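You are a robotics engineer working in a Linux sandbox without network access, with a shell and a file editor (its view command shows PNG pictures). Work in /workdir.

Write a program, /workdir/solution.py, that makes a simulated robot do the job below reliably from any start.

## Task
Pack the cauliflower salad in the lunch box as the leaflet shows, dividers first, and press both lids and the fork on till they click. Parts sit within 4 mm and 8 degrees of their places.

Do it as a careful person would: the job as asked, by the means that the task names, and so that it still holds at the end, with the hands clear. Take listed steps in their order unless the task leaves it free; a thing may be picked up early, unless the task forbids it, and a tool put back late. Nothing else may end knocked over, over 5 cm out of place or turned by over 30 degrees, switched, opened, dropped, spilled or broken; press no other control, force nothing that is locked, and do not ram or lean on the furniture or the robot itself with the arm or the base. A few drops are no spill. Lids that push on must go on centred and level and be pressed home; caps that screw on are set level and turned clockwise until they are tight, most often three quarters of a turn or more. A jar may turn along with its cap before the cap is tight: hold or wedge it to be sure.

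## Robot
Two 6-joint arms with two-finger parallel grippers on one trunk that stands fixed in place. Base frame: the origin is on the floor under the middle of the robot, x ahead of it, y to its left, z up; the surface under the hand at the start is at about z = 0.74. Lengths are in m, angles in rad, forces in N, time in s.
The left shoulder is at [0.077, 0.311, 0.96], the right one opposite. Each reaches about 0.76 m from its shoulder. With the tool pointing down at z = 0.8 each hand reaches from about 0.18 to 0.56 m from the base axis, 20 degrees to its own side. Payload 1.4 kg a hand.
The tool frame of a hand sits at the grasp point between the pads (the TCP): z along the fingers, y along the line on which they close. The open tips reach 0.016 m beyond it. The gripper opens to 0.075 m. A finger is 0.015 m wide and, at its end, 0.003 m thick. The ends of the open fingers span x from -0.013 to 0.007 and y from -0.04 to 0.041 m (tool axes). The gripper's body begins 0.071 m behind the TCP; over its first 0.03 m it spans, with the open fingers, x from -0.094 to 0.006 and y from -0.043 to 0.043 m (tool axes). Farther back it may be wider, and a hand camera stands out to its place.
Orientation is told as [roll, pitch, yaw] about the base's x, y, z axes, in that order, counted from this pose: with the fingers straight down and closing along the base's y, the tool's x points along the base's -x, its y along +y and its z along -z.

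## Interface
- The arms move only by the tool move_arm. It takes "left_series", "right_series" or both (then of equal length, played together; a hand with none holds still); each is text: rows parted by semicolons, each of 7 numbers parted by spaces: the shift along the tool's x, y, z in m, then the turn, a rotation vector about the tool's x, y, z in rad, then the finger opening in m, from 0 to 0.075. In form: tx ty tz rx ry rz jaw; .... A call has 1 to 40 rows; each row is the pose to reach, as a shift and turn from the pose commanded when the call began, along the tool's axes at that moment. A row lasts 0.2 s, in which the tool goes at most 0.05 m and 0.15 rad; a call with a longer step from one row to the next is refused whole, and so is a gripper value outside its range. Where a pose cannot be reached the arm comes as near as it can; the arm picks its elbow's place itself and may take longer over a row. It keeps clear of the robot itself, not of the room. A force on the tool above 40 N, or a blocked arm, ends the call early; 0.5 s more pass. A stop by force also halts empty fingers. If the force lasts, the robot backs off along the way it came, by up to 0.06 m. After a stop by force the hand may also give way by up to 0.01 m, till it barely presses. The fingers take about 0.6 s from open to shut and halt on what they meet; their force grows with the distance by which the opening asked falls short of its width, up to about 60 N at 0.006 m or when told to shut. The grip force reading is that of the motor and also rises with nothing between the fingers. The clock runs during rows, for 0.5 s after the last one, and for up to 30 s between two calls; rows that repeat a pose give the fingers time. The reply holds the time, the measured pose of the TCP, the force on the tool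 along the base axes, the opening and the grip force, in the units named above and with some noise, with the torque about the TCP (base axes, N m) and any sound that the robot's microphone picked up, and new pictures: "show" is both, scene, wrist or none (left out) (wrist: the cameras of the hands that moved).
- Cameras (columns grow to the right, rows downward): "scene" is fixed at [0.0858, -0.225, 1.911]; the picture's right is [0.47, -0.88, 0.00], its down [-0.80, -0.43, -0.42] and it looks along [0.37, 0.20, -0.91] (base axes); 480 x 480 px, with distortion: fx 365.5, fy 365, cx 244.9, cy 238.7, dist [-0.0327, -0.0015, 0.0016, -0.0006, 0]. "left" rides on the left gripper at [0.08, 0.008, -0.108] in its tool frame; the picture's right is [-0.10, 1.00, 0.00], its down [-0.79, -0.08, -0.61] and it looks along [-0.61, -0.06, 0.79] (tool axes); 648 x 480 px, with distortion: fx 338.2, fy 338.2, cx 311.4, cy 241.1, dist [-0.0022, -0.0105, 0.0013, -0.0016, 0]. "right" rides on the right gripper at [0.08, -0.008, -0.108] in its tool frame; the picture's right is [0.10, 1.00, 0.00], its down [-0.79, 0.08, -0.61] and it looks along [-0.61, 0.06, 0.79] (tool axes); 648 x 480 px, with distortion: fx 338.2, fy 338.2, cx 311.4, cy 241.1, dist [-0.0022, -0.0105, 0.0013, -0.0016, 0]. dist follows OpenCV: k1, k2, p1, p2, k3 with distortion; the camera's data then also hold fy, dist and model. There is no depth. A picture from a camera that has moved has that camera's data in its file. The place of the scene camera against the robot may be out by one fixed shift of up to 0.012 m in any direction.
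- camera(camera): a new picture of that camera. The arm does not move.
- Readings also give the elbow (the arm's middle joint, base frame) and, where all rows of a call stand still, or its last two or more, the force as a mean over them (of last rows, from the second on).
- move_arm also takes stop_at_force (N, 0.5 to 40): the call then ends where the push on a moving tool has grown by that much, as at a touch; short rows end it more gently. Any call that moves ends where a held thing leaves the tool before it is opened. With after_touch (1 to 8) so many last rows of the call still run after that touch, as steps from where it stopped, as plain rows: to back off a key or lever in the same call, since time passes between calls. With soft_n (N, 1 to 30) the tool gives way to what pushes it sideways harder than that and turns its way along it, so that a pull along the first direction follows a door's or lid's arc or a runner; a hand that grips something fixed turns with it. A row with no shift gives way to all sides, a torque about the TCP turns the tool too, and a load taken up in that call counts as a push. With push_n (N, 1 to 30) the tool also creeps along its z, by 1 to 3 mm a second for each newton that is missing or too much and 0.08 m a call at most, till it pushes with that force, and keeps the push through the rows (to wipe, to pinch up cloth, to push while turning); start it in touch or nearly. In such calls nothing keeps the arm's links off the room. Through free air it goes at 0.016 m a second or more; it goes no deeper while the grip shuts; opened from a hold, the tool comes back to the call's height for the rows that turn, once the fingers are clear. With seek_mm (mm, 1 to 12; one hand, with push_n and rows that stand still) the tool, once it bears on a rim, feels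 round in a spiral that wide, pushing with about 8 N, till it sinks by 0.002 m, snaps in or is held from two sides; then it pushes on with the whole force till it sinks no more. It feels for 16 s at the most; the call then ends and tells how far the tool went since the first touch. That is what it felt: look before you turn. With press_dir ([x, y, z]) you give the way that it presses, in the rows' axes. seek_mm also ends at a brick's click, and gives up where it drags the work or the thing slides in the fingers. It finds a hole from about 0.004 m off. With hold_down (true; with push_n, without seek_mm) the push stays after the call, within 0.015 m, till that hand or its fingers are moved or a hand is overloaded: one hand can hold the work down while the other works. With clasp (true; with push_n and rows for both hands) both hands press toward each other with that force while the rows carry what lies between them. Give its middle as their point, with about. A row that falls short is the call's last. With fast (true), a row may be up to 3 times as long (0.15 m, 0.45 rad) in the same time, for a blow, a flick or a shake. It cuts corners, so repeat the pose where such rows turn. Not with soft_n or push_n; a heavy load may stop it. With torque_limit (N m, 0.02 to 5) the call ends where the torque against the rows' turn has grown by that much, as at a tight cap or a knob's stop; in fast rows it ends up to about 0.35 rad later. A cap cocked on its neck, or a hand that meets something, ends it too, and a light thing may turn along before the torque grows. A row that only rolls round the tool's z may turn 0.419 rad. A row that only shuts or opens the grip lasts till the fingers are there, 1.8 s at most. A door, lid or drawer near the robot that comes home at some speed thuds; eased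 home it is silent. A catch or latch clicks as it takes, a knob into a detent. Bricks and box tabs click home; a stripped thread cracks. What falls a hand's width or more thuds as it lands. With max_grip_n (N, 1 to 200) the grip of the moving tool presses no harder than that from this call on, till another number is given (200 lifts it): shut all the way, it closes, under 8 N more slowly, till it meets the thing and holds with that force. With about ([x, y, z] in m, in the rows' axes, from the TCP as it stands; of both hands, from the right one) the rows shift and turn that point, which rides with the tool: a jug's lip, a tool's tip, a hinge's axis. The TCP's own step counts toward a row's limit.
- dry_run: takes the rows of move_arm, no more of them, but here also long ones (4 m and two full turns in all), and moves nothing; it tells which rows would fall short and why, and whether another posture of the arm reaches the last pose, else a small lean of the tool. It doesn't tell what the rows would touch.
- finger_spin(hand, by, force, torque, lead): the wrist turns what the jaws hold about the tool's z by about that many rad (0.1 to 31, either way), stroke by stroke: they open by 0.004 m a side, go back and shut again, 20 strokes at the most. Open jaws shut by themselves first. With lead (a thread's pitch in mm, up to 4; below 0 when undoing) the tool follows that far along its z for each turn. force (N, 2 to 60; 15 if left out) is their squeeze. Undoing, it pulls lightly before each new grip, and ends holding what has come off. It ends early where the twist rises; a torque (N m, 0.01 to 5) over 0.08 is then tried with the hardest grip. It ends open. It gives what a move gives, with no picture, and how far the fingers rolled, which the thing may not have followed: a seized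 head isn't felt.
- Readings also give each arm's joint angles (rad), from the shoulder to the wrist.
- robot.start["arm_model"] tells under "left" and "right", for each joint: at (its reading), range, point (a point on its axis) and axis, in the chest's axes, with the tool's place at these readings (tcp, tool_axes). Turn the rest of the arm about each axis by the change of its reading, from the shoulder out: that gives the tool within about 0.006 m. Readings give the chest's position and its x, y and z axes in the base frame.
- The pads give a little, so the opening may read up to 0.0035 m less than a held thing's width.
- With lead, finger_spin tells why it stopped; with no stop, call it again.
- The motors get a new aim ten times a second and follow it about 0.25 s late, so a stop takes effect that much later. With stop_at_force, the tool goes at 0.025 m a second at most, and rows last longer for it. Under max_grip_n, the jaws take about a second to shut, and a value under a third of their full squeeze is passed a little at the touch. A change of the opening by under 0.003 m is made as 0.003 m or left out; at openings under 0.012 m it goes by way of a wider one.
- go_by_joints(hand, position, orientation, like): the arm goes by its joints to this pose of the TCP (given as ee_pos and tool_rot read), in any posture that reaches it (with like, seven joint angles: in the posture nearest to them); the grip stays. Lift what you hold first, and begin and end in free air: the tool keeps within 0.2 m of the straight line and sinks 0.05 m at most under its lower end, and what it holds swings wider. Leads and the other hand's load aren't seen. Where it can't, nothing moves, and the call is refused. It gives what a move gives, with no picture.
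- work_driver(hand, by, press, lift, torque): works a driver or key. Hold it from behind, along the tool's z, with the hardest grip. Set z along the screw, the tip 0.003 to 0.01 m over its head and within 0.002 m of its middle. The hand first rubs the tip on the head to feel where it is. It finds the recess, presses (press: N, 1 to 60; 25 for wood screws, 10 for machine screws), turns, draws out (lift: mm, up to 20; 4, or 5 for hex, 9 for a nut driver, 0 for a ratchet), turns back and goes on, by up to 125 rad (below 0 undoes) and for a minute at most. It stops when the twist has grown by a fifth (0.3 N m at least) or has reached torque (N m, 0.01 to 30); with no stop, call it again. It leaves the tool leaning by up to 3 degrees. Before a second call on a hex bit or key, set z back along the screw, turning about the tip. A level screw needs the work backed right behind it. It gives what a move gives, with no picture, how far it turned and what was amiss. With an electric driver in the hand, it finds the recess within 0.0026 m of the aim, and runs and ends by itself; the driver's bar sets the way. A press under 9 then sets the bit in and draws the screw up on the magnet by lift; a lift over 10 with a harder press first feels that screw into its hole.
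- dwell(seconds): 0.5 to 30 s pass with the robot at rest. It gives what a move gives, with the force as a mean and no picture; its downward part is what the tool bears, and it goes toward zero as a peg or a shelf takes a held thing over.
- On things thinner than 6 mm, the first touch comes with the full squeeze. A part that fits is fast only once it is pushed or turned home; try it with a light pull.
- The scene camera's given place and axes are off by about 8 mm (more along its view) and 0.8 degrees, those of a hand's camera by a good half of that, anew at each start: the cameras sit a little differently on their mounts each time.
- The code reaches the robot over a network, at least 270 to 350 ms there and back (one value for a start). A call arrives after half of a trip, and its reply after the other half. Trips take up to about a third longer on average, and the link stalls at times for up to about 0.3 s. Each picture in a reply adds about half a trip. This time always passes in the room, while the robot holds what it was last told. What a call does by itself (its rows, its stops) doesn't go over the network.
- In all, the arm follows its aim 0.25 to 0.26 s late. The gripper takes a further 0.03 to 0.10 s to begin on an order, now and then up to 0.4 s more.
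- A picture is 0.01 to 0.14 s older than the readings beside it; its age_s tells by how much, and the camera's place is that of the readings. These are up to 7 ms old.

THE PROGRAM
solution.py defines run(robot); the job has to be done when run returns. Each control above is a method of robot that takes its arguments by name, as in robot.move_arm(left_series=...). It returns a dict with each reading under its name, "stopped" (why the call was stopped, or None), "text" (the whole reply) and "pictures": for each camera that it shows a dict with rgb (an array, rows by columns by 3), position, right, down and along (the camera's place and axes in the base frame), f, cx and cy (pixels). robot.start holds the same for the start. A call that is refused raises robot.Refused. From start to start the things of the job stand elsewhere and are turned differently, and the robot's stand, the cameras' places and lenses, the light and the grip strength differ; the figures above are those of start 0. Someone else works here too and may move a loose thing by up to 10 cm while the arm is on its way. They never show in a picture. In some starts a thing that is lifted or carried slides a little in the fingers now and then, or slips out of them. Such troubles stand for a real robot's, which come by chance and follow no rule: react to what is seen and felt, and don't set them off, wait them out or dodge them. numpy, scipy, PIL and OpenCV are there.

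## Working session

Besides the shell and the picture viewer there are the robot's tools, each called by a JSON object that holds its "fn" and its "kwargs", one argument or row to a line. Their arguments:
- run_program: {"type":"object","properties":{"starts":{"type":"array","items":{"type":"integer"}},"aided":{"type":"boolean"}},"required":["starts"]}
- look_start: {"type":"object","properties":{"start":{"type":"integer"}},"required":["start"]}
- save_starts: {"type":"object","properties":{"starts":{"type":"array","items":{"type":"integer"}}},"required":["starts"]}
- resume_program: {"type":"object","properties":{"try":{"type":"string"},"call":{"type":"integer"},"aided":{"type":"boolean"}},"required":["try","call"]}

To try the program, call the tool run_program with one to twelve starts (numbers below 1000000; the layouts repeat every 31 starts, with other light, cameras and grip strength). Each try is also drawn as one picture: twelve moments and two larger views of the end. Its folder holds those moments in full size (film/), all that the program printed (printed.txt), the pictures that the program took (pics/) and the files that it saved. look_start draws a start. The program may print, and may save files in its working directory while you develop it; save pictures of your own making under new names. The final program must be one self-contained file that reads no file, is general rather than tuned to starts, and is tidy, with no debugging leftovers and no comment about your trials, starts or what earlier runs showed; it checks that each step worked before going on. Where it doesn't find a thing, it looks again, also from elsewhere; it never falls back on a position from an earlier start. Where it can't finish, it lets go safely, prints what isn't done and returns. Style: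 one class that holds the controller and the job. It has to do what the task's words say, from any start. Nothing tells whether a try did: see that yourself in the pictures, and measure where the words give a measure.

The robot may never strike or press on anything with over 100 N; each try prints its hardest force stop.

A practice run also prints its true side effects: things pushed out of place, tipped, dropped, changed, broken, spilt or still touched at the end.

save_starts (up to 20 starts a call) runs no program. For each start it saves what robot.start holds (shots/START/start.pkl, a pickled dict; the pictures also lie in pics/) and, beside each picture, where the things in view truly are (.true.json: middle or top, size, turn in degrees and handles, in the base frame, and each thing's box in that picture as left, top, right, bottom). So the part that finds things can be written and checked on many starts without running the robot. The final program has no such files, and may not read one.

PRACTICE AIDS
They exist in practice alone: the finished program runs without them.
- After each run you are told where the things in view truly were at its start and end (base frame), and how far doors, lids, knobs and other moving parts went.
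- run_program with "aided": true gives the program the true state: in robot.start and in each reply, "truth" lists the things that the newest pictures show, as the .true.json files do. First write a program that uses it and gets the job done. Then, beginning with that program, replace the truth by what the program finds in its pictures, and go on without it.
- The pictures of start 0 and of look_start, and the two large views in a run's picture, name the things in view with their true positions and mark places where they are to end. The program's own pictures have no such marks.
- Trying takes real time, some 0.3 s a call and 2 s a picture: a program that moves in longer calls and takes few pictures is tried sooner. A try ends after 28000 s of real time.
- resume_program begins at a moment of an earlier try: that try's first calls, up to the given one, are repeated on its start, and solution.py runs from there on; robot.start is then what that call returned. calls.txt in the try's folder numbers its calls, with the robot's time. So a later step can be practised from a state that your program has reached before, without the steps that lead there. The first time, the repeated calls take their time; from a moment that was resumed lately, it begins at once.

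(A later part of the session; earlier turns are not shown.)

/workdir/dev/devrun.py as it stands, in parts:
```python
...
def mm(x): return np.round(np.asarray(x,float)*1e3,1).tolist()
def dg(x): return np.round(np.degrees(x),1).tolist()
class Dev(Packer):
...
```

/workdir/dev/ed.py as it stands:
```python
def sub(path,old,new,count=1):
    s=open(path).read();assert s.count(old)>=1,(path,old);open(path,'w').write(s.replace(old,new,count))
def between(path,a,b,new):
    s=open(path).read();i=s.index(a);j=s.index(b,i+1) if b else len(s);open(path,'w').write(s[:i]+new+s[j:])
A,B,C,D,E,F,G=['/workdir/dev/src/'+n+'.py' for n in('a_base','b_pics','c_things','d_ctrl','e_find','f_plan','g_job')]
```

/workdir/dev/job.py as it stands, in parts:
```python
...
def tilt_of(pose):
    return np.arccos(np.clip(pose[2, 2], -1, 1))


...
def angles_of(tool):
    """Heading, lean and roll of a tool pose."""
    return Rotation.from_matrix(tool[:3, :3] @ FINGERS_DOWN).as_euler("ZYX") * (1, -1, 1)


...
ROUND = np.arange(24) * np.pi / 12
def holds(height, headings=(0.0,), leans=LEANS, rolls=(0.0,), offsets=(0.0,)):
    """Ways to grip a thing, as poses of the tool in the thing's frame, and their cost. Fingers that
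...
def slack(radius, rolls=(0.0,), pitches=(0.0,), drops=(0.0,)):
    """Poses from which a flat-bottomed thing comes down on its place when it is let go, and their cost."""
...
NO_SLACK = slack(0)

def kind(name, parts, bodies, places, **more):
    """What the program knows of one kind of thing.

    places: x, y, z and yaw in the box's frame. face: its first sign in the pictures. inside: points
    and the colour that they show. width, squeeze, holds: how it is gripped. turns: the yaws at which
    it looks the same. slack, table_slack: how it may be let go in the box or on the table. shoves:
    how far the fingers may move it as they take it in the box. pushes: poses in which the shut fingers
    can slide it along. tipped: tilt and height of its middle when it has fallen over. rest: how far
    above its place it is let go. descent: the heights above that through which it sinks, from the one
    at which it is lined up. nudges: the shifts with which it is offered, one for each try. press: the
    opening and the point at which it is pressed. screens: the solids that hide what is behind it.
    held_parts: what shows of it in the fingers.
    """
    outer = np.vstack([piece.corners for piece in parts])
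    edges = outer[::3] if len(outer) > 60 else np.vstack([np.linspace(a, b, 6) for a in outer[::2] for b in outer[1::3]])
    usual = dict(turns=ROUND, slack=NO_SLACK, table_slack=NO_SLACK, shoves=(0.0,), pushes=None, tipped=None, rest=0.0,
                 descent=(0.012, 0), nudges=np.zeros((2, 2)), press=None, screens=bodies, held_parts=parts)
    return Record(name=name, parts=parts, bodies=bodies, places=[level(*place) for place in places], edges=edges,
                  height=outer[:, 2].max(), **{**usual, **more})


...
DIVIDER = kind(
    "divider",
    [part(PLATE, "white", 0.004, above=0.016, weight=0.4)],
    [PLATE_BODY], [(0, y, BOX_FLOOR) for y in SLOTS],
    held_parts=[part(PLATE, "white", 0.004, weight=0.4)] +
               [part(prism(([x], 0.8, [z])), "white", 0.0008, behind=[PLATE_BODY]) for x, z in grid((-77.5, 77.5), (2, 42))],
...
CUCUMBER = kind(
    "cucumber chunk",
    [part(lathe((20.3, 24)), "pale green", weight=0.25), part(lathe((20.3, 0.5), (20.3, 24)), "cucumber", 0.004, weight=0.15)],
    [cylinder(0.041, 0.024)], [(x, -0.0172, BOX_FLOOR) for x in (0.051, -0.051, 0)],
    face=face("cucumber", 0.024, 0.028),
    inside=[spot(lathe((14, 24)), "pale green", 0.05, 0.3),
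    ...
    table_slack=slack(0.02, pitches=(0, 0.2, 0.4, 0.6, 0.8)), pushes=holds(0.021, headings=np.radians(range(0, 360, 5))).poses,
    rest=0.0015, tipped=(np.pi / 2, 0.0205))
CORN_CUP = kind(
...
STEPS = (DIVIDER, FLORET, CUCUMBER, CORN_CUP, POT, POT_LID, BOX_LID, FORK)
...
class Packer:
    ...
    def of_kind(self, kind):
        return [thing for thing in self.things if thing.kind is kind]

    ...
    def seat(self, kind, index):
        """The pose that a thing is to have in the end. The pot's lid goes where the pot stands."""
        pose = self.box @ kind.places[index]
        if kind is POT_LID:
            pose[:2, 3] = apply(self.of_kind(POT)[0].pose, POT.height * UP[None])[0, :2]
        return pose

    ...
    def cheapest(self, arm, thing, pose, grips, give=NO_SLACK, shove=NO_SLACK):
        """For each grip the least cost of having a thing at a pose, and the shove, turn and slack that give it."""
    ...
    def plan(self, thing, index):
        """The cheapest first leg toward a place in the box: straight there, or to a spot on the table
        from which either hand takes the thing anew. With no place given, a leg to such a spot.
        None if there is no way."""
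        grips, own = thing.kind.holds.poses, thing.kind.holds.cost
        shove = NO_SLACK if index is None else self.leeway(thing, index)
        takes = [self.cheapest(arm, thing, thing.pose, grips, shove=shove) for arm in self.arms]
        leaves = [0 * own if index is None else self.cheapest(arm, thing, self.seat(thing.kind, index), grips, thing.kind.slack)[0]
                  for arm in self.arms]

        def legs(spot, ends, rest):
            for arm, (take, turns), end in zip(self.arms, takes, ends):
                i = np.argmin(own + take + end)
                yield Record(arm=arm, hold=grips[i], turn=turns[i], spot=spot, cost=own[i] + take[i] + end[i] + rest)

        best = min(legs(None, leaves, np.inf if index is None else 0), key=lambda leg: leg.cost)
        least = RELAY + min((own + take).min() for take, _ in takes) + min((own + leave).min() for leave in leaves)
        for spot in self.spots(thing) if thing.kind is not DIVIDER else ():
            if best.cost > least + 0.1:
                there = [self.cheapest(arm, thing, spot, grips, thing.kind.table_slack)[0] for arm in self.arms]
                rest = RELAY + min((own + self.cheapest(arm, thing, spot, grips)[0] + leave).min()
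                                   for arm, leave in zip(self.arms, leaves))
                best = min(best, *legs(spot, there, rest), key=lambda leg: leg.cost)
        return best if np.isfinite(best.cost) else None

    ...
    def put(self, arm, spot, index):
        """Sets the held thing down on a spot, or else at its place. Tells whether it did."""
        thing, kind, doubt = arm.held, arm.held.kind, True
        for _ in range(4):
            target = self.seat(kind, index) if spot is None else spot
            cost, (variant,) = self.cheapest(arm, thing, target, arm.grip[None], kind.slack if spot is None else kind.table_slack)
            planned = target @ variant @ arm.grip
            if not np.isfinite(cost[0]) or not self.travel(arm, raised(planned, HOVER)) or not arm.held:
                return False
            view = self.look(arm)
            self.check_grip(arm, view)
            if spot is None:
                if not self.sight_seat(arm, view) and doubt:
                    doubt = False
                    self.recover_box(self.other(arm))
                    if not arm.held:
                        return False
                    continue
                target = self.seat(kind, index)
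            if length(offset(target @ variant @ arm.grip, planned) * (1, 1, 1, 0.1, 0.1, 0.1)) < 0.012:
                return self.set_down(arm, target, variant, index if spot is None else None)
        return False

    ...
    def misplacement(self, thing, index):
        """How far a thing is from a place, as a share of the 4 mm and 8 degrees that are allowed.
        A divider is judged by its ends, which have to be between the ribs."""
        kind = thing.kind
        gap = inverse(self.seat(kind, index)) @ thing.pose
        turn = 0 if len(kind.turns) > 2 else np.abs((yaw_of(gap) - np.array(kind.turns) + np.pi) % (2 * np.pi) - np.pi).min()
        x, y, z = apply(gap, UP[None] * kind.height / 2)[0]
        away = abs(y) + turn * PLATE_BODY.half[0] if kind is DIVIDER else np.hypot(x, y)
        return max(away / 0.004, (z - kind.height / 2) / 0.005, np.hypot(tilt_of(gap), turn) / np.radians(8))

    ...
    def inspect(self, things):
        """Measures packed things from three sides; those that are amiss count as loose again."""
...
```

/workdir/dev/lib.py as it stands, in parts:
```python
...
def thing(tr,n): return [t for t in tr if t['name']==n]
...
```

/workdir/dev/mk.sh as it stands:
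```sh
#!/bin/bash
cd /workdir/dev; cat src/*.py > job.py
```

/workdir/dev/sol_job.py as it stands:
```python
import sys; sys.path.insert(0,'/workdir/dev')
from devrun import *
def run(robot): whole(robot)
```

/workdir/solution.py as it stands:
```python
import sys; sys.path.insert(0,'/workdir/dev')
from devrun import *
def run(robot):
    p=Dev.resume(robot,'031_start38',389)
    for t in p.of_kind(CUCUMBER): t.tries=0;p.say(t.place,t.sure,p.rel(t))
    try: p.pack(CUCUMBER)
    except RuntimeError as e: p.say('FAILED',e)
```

{"fn": "resume_program", "kwargs": {
  "try": "runs/031_start38",
  "call": 389,
  "aided": true
}}

```text
start 38: the program ran to its end; ended at 1162 s after 126 calls; force stops 0; side effects: none; picture: runs/032_start38/film.png
truly, at the start (base frame, m): lunch box middle [0.553, 0.072, 0.765], turned -90.0 degrees; divider middle [0.412, -0.215, 0.767], turned -103.0 degrees; divider middle [0.455, -0.225, 0.767], turned -103.0 degrees; raw floret middle [0.522, 0.483, 0.765], turned -90.0 degrees; raw floret middle [0.704, 0.39, 0.765], turned 101.0 degrees; raw floret middle [0.674, 0.483, 0.765], turned 4.0 degrees; raw floret middle [0.443, 0.569, 0.757], turned 85.0 degrees; raw floret middle [0.592, 0.583, 0.757], turned -68.0 degrees; raw floret middle [0.48, 0.232, 0.757], turned -24.0 degrees; cucumber chunk middle [0.497, 0.418, 0.76], turned -10.0 degrees; cucumber chunk middle [0.462, 0.502, 0.752], turned 157.0 degrees; cucumber chunk middle [0.593, 0.255, 0.752], turned -61.0 degrees; sweet corn cup middle [0.402, 0.234, 0.759], turned 11.0 degrees; dressing pot middle [0.423, 0.397, 0.758], turned 93.0 degrees; dressing pot lid middle [0.363, 0.515, 0.746], turned -149.0 degrees; lunch box lid middle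 [0.642, -0.277, 0.754], turned -89.0 degrees
truly, at the end (base frame, m): lunch box middle [0.548, 0.072, 0.765], turned -90.0 degrees; divider middle [0.549, 0.027, 0.766], turned -180.0 degrees; divider middle [0.548, 0.084, 0.766], turned -180.0 degrees; raw floret middle [0.522, 0.483, 0.765], turned -90.0 degrees; raw floret middle [0.704, 0.39, 0.765], turned 101.0 degrees; raw floret middle [0.674, 0.483, 0.765], turned 4.0 degrees; raw floret middle [0.443, 0.569, 0.757], turned 85.0 degrees; raw floret middle [0.592, 0.583, 0.757], turned -68.0 degrees; raw floret middle [0.48, 0.232, 0.757], turned -24.0 degrees; cucumber chunk middle [0.494, 0.055, 0.756], turned 20.0 degrees; cucumber chunk middle [0.548, 0.055, 0.756], turned -142.0 degrees; cucumber chunk middle [0.599, 0.055, 0.756], turned -119.0 degrees; sweet corn cup middle [0.402, 0.234, 0.759], turned 11.0 degrees; dressing pot middle [0.423, 0.397, 0.758], turned 93.0 degrees; dressing pot lid middle [0.363, 0.515, 0.746], turned -149.0 degrees; lunch box lid middle [0.642, -0.277, 0.754], turned -89.0 degrees
.5, 0.0] [-0.2, 0.2, 0.2] att [-74.0, 30.0, -0.0] F [-2.0, 1.0, 2.0]
422   grip sc0.91 seen0.69 w 39.6 d [2.1, -0.1, 1.2] [-0.0, -0.1, 0.0] e[-0.4, -1.8, 0.4] t1/1
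429   down [0.8, -1.3, 1.1] [-0.7, -0.5, -0.4] att [0.0, 30.0, -0.0] F [-2.0, 3.0, 2.0]
432   confirm cucumber 1 sc0.98 seen1.00 d [1.3, -1.6, 0.4] e[0.5, -1.6, 0.4] t0/0
432 SLIDE side_strokes est[-4.4, -1.5, 0.2] t0 TRUE[-5.2, -1.3, -0.0] t0
432   NO SLIDE
432 NO PLAN cucumber chunk [0.493 0.052 0.744] 0.5
432 SLIDE top_strokes est[-4.4, -1.5, 0.2] t0 TRUE[-5.2, -1.3, -0.0] t0
435   confirm cucumber 1 sc0.88 seen0.69 d [-0.5, 0.1, 0.1] est[-4.9, -1.3, 0.4] t0 TRUE[-5.1, -1.4, -0.0] t0
442   down [1.8, -0.6, 11.9] [-0.0, -0.4, 0.4] att [-75.0, 22.0, 0.0] F [-6.0, 2.0, 7.0]
444   slid to est[20.3, -3.8, 0.4] t0
444 STUDY cucumber chunk [0.517 0.05 ]
450   studied [0.83, 0.14, 0.34, 0.36, 0.21, 0.18, 0.33, 0.35, 0.19] est[16.2, -2.9, 0.4] t0 TRUE[16.8, -3.5, -0.0] t0
450 PICK cucumber chunk [0.515 0.051] left cost4.0 direct
452   confirm cucumber 1 sc0.80 seen0.64 d [0.4, 0.5, 0.3] est[16.6, -2.4, 0.7] t0 TRUE[16.8, -3.4, -0.0] t0
461   down [1.5, -0.4, 1.1] [-0.3, -0.3, -0.1] att [-89.0, 30.0, -0.0] F [0.0, -0.0, 2.0]
465   grip sc0.92 seen0.69 w 39.9 d [1.0, -0.0, 0.9] [0.0, 0.1, -0.0] e[0.9, -0.5, 0.6] t10/11
480   down [0.0, 0.4, -1.2] [-0.2, 0.4, 0.3] att [-68.0, 30.0, -13.0] F [-0.0, -0.0, 2.0]
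480   let go est[2.5, 1.0, 21.9] t11 F [-0.0, -0.0, 2.0]
483   confirm cucumber 1 sc0.81 seen0.61 d [0.9, -0.1, 0.5] est[0.9, -0.1, 0.5] t0 TRUE[0.8, -0.4, -0.0] t0
483 PICK cucumber chunk [ 0.399 -0.042] left cost2.5 direct
485   confirm cucumber 1 sc0.97 seen1.00 d [-2.2, 0.5, -0.1] e[-1.7, -1.2, 0.4] t0/0
493   down [-2.4, 1.2, -1.8] [-0.3, 1.0, -0.3] att [-120.0, 30.0, 0.0] F [1.0, -1.0, 2.0]
497   grip sc0.90 seen0.69 w 40.6 d [2.0, -0.2, 0.8] [-0.0, -0.0, 0.0] e[0.9, -0.3, -0.8] t5/6
505   down [-0.5, 1.2, -1.9] [-0.5, 0.4, 0.2] att [-93.0, 30.0, 7.0] F [-3.0, 1.0, 3.0]
506   let go est[-1.4, 0.4, 1.7] t5 F [-2.0, 1.0, 2.0]
509   confirm cucumber 1 sc0.80 seen0.58 d [-0.5, -0.1, 0.5] est[-0.5, -0.1, 0.5] t0 TRUE[-0.1, 0.2, -0.0] t0
509 INSPECT 3
515   confirm cucumber 3 sc0.79 seen0.88 d [0.6, -0.5, -0.4] est[-0.2, -0.6, 0.1] t0 TRUE[-0.1, 0.2, -0.0] t0
515   confirm cucumber 3 sc0.87 seen0.83 d [0.2, 0.0, -0.1] est[-0.4, -0.8, 0.0] t0 TRUE[-0.1, -0.1, -0.0] t0
515   confirm cucumber 3 sc0.88 seen0.73 d [-3.1, -0.5, -0.2] est[-2.3, -0.5, 0.2] t0 TRUE[-3.1, 0.5, -0.0] t0
515 DONE cucumber chunk
```

```bash
cd /workdir/dev; cat s81.py; cat > s87.py <<'EOF'
from devrun import *
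import job
class R: 
    n=0;truth=None
def load(run,n):
    s=Dev.__new__(Dev);s.__dict__.update(pickle.load(open('/workdir/runs/%s/ck%d.pkl'%(run,n),'rb')));s.robot=R()
    for t in s.things: t.kind=[k for k in STEPS if k.name==t.kind.name][0]
    return s
for run in ['024_start32','025_start33','025_start34','025_start35','025_start36','031_start38','028_start37']:
    ns=sorted(int(f.split('ck')[-1][:-4]) for f in glob.glob('/workdir/runs/%s/ck*.pkl'%run))
    for n in ns:
        s=load(run,n)
        C=s.of_kind(CUCUMBER)
        if sum(t.place is not None for t in C)==2:
            t=[t for t in C if t.place is None][0]
            print(run,n,s.box[:2,3].round(3))
            for rolls in ((0,-.1,.1,-.19,.19),(0,-.19,.19),(0,)):
              for arm in s.arms:
                sl=slack(0.02,rolls=rolls,drops=(0,.006,.012,.018));H=CUCUMBER.holds
                c,v=s.cheapest(arm,t,s.seat(CUCUMBER,2),H.poses,sl)
                i=np.argmin(c);tool=s.seat(CUCUMBER,2)@v[i]@H.poses[i]
                print('   ',len(rolls),arm.side,'%.2f'%c[i],dg(angles_of(tool)),mm(v[i][2,3]),dg(tilt_of(v[i])))
            break
EOF
OMP_NUM_THREADS=1 python s87.py
```

```text
import sys,resource; sys.path.insert(0,'/workdir/dev')
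from devrun import *
p=Packer.__new__(Packer); p.__dict__.update(pickle.load(open('/workdir/runs/028_start37/ck514.pkl','rb')))
for t in p.things: t.kind=[k for k in STEPS if k.name==t.kind.name][0]
c=[t for t in p.of_kind(CUCUMBER) if p.in_box(middle_of(t))][0]
for t in p.of_kind(CUCUMBER):
    t0=time.time();leg=p.plan(t,0 if t is c else 1)
    print('plan',t.pose[:2,3].round(3),leg and (leg.arm.side,round(leg.cost,2),np.round(dg(angles_of(t.pose@leg.turn@leg.hold))),leg.spot is None),'t%.1f'%(time.time()-t0),resource.getrusage(0).ru_maxrss//1024,'MB')
for idx in (0,1):
  sx=1 if idx==0 else -1
  for d in ((-3,0),(-5,0),(-5,2),(-4,3.5),(-10,-4),(0,4),(3.5,0),(6,0)):
    c.pose=p.seat(CUCUMBER,idx)@shift(sx*d[0]/1e3,d[1]/1e3)
    pushes,blocks=CUCUMBER.pushes,thickened(p.obstacles(c),middle_of(c))
    start,end,miss=p.strokes(c,idx,pushes)
    costs=[p.appraise(a,start,0,blocks)+p.appraise(a,end,0,blocks)+np.where(miss<.0025,1000*miss,np.inf) for a in p.arms]
    s,b=np.unravel_index(np.argmin(costs),np.shape(costs))
    leg=p.plan(c,idx)
    print(idx,d,'push',p.arms[s].side,'%.1f'%costs[s][b],np.round(dg(angles_of(start[b]))),'miss',mm(miss[b]),'| grip',leg and (leg.arm.side,round(leg.cost,1),np.round(dg(angles_of(c.pose@leg.turn@leg.hold))).tolist(),leg.spot is None))
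024_start32 757 [0.524 0.028]
    5 left 1.47 [-90.4, 29.7, -0.1] 0.0 0.0
    5 right 1.81 [89.6, 29.8, 0.1] 0.0 0.0
    3 left 1.47 [-90.4, 29.7, -0.1] 0.0 0.0
    3 right 1.81 [89.6, 29.8, 0.1] 0.0 0.0
    1 left 1.47 [-90.4, 29.7, -0.1] 0.0 0.0
    1 right 1.81 [89.6, 29.8, 0.1] 0.0 0.0
025_start33 625 [0.521 0.014]
    5 left 1.61 [-89.1, 29.9, -0.5] 0.0 0.0
    5 right 1.92 [75.5, 29.6, 0.4] 18.0 0.0
    3 left 1.61 [-89.1, 29.9, -0.5] 0.0 0.0
    3 right 1.92 [75.5, 29.6, 0.4] 18.0 0.0
    1 left 1.61 [-89.1, 29.9, -0.5] 0.0 0.0
    1 right 1.92 [75.5, 29.6, 0.4] 18.0 0.0
025_start34 460 [ 0.436 -0.105]
    5 left 1.50 [-95.8, 29.8, -0.3] 0.0 0.0
    5 right 0.75 [84.0, 14.9, 0.3] 0.0 0.0
    3 left 1.50 [-95.8, 29.8, -0.3] 0.0 0.0
    3 right 0.75 [84.0, 14.9, 0.3] 0.0 0.0
    1 left 1.50 [-95.8, 29.8, -0.3] 0.0 0.0
    1 right 0.75 [84.0, 14.9, 0.3] 0.0 0.0
025_start35 396 [ 0.419 -0.054]
    5 left 1.18 [-86.5, 18.5, 0.0] 0.0 0.0
    5 right 0.82 [93.5, 15.0, -0.0] 0.0 0.0
    3 left 1.18 [-86.5, 18.5, 0.0] 0.0 0.0
    3 right 0.82 [93.5, 15.0, -0.0] 0.0 0.0
    1 left 1.18 [-86.5, 18.5, 0.0] 0.0 0.0
    1 right 0.82 [93.5, 15.0, -0.0] 0.0 0.0
025_start36 475 [ 0.444 -0.114]
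    5 left 2.42 [-89.0, 33.6, -0.2] 0.0 0.0
    5 right 1.62 [91.0, -3.8, 0.2] 18.0 0.0
    3 left 2.42 [-89.0, 33.6, -0.2] 0.0 0.0
    3 right 1.62 [91.0, -3.8, 0.2] 18.0 0.0
    1 left 2.42 [-89.0, 33.6, -0.2] 0.0 0.0
    1 right 1.62 [91.0, -3.8, 0.2] 18.0 0.0
031_start38 345 [0.547 0.073]
    5 left 1.12 [-92.2, 25.9, 6.2] 2.0 5.7
    5 right 2.18 [78.7, 29.7, -6.4] 14.0 5.7
    3 left 2.02 [-93.1, 18.2, 11.3] 3.8 10.9
    3 right 2.67 [96.6, 29.3, -12.3] 3.8 10.9
    1 left 2.10 [-74.4, 29.7, -0.1] 12.0 0.0
    1 right 2.89 [75.4, 33.5, 0.2] 18.0 0.0
```

```bash
cd /workdir/dev; grep -n "slack" job.py | cut -c1-170
```

```text
671:def slack(radius, rolls=(0.0,), pitches=(0.0,), drops=(0.0,)):
680:NO_SLACK = slack(0)
688:    it looks the same. slack, table_slack: how it may be let go in the box or on the table. shoves:
698:    usual = dict(turns=ROUND, slack=NO_SLACK, table_slack=NO_SLACK, shoves=(0.0,), pushes=None, tipped=None, rest=0.0,
728:    slack=slack(0.01, drops=(0, 0.005)), shoves=(0, 0.002, 0.004, 0.006, 0.009), rest=0.0015, tipped=(1.13, 0.0195))
737:    slack=slack(0.02, rolls=(0, -0.1, 0.1, -0.19, 0.19), drops=(0, 0.006, 0.012, 0.018)),
738:    table_slack=slack(0.02, pitches=(0, 0.2, 0.4, 0.6, 0.8)), pushes=holds(0.021, headings=np.radians(range(0, 360, 5))).poses,
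1391:        """For each grip the least cost of having a thing at a pose, and the shove, turn and slack that give it."""
1432:        leaves = [0 * own if index is None else self.cheapest(arm, thing, self.seat(thing.kind, index), grips, thing.kind.slack)[0]
1444:                there = [self.cheapest(arm, thing, spot, grips, thing.kind.table_slack)[0] for arm in self.arms]
1529:            cost, (variant,) = self.cheapest(arm, thing, target, arm.grip[None], kind.slack if spot is None else kind.table_slack)
1574:            if index is not None and not self.clicked and short < 0.011 and (short > 0.003 or kind.slack is not NO_SLACK):
1790:            elif kind.slack is NO_SLACK or self.inspect(own):
```

```bash
cd /workdir/dev; cat > e_.py <<'EOF'
from ed import *
between(C,'def kind(name, parts','    outer = np.vstack','''def kind(name, parts, bodies, places, **more):
    """What the program knows of one kind of thing.

    parts, held_parts: its outline, standing and in the fingers
    bodies, screens: the solids that keep the hand off, and that hide what is behind it
    places: x, y, z and yaw in the box's frame
    free: whether it stands at its place with nothing to guide or hold it
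    face, inside: its first sign in the pictures, and points with the colour that they show
    turns: the yaws at which it looks the same
    tipped: tilt and height of its middle when it has fallen over
    width, squeeze, holds: how it is gripped
    shoves: how far the fingers may move it as they take it in the box
    pushes: poses in which the shut fingers can slide it along
    slacks, table_slack: how it may be let go at each place, and on the table
    rest: how far above its place it is let go
    descent: the heights above that through which it sinks, from the one at which it is lined up
    nudges: the shifts with which it is offered, one for each try
    press: the opening and the point at which it is pressed home
    """
''')
sub(C,'''    usual = dict(turns=ROUND, slack=NO_SLACK, table_slack=NO_SLACK, shoves=(0.0,), pushes=None, tipped=None, rest=0.0,
                 descent=(0.012, 0), nudges=np.zeros((2, 2)), press=None, screens=bodies, held_parts=parts)''',
'''    usual = dict(held_parts=parts, screens=bodies, free=False, turns=ROUND, tipped=None, shoves=(0.0,), pushes=None,
                 slacks=[NO_SLACK] * len(places), table_slack=NO_SLACK, rest=0.0, descent=(0.012, 0),
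                 nudges=np.zeros((2, 2)), press=None)''')
sub(C,"    slack=slack(0.01, drops=(0, 0.005)), shoves=(0, 0.002, 0.004, 0.006, 0.009), rest=0.0015, tipped=(1.13, 0.0195))",
"    slacks=[slack(0.01, drops=(0, 0.005))] * 6, shoves=(0, 0.002, 0.004, 0.006, 0.009),\n    free=True, rest=0.0015, tipped=(1.13, 0.0195))")
sub(C,"    slack=slack(0.02, rolls=(0, -0.1, 0.1, -0.19, 0.19), drops=(0, 0.006, 0.012, 0.018)),",
"    slacks=[slack(0.02, rolls, drops=(0, 0.006, 0.012, 0.018)) for rolls in [(0, -0.1, 0.1, -0.19, 0.19)] * 2 + [(0,)]],")
sub(C,"    rest=0.0015, tipped=(np.pi / 2, 0.0205))","    free=True, rest=0.0015, tipped=(np.pi / 2, 0.0205))")
sub(F,'''        leaves = [0 * own if index is None else self.cheapest(arm, thing, self.seat(thing.kind, index), grips, thing.kind.slack)[0]
                  for arm in self.arms]''','''        leaves = [0 * own if index is None else self.cheapest(arm, thing, self.seat(kind, index), grips, kind.slacks[index])[0]
                  for arm in self.arms]''')
sub(F,"        grips, own = thing.kind.holds.poses, thing.kind.holds.cost\n","        kind = thing.kind\n        grips, own = kind.holds.poses, kind.holds.cost\n")
sub(F,"if thing.kind is not DIVIDER else ():","if kind is not DIVIDER else ():")
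sub(F,"self.cheapest(arm, thing, spot, grips, thing.kind.table_slack)","self.cheapest(arm, thing, spot, grips, kind.table_slack)")
sub(F,'''            target = self.seat(kind, index) if spot is None else spot
            cost, (variant,) = self.cheapest(arm, thing, target, arm.grip[None], kind.slack if spot is None else kind.table_slack)''',
'''            target, give = (self.seat(kind, index), kind.slacks[index]) if spot is None else (spot, kind.table_slack)
            cost, (variant,) = self.cheapest(arm, thing, target, arm.grip[None], give)''')
sub(F,"(short > 0.003 or kind.slack is not NO_SLACK)","(short > 0.003 or kind.free)")
sub(G,"elif kind.slack is NO_SLACK or self.inspect(own):","elif not kind.free or self.inspect(own):")
EOF
python e_.py && ./mk.sh && cat s38.py | head -60; cp sol_job.py ../solution.py
```

```text
from data import *
import json
KN={'raw floret':FLORET,'cucumber chunk':CUCUMBER,'sweet corn cup':CORN_CUP,'dressing pot':POT,'dressing pot lid':POT_LID,'lunch box lid':BOX_LID,'picnic fork':FORK,'divider':DIVIDER}
for st in [int(a) for a in sys.argv[1:]] or RUNS:
    S,V=bviews(st,'survey','first');p=Packer.__new__(Packer);p.box=S['box'];p.things=[];p.refuted=[];p.room=[];p.arms=S['arms'];p.left,p.right=p.arms
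    p.find_board(V);p.detect(V,p.box[:3,3],1,.3);print('start',st,p.box[:2,3]);t0=time.time()
    for kind in STEPS:
        o=[]
        for _ in range(3*len(kind.places)):
            if all(t.place is not None for t in p.things if t.kind is kind):break
            th,i=p.next_move(kind);leg=p.plan(th,i)
            if leg is None: o.append('NONE %s'%th.pose[:2,3]);th.place=i;th.pose=p.box@kind.places[i];continue
            tgt=p.box@kind.places[i] if leg.spot is None else leg.spot
            c,v=p.cheapest(leg.arm,th,tgt,leg.hold[None],kind.slack if leg.spot is None else kind.table_slack);T=tgt@v[0]@leg.hold
            cl=p.clearance(leg.arm,T[None],hand_points(kind.width+.004),p.obstacles(th))[0];h,l,r=angles_of(T)
            if leg.spot is None: o.append('%s%.1f(c%.1f l%.0f r%.0f d%.0f)'%(leg.arm.side[0],leg.cost,cl*1e3,np.degrees(l),np.degrees(r),v[0][2,3]*1e3));th.place=i
            else: o.append('%s>'%leg.arm.side[0])
            th.pose=tgt
        print('   ',kind.name[:9],' '.join(o))
    print('    t',int(time.time()-t0))
```

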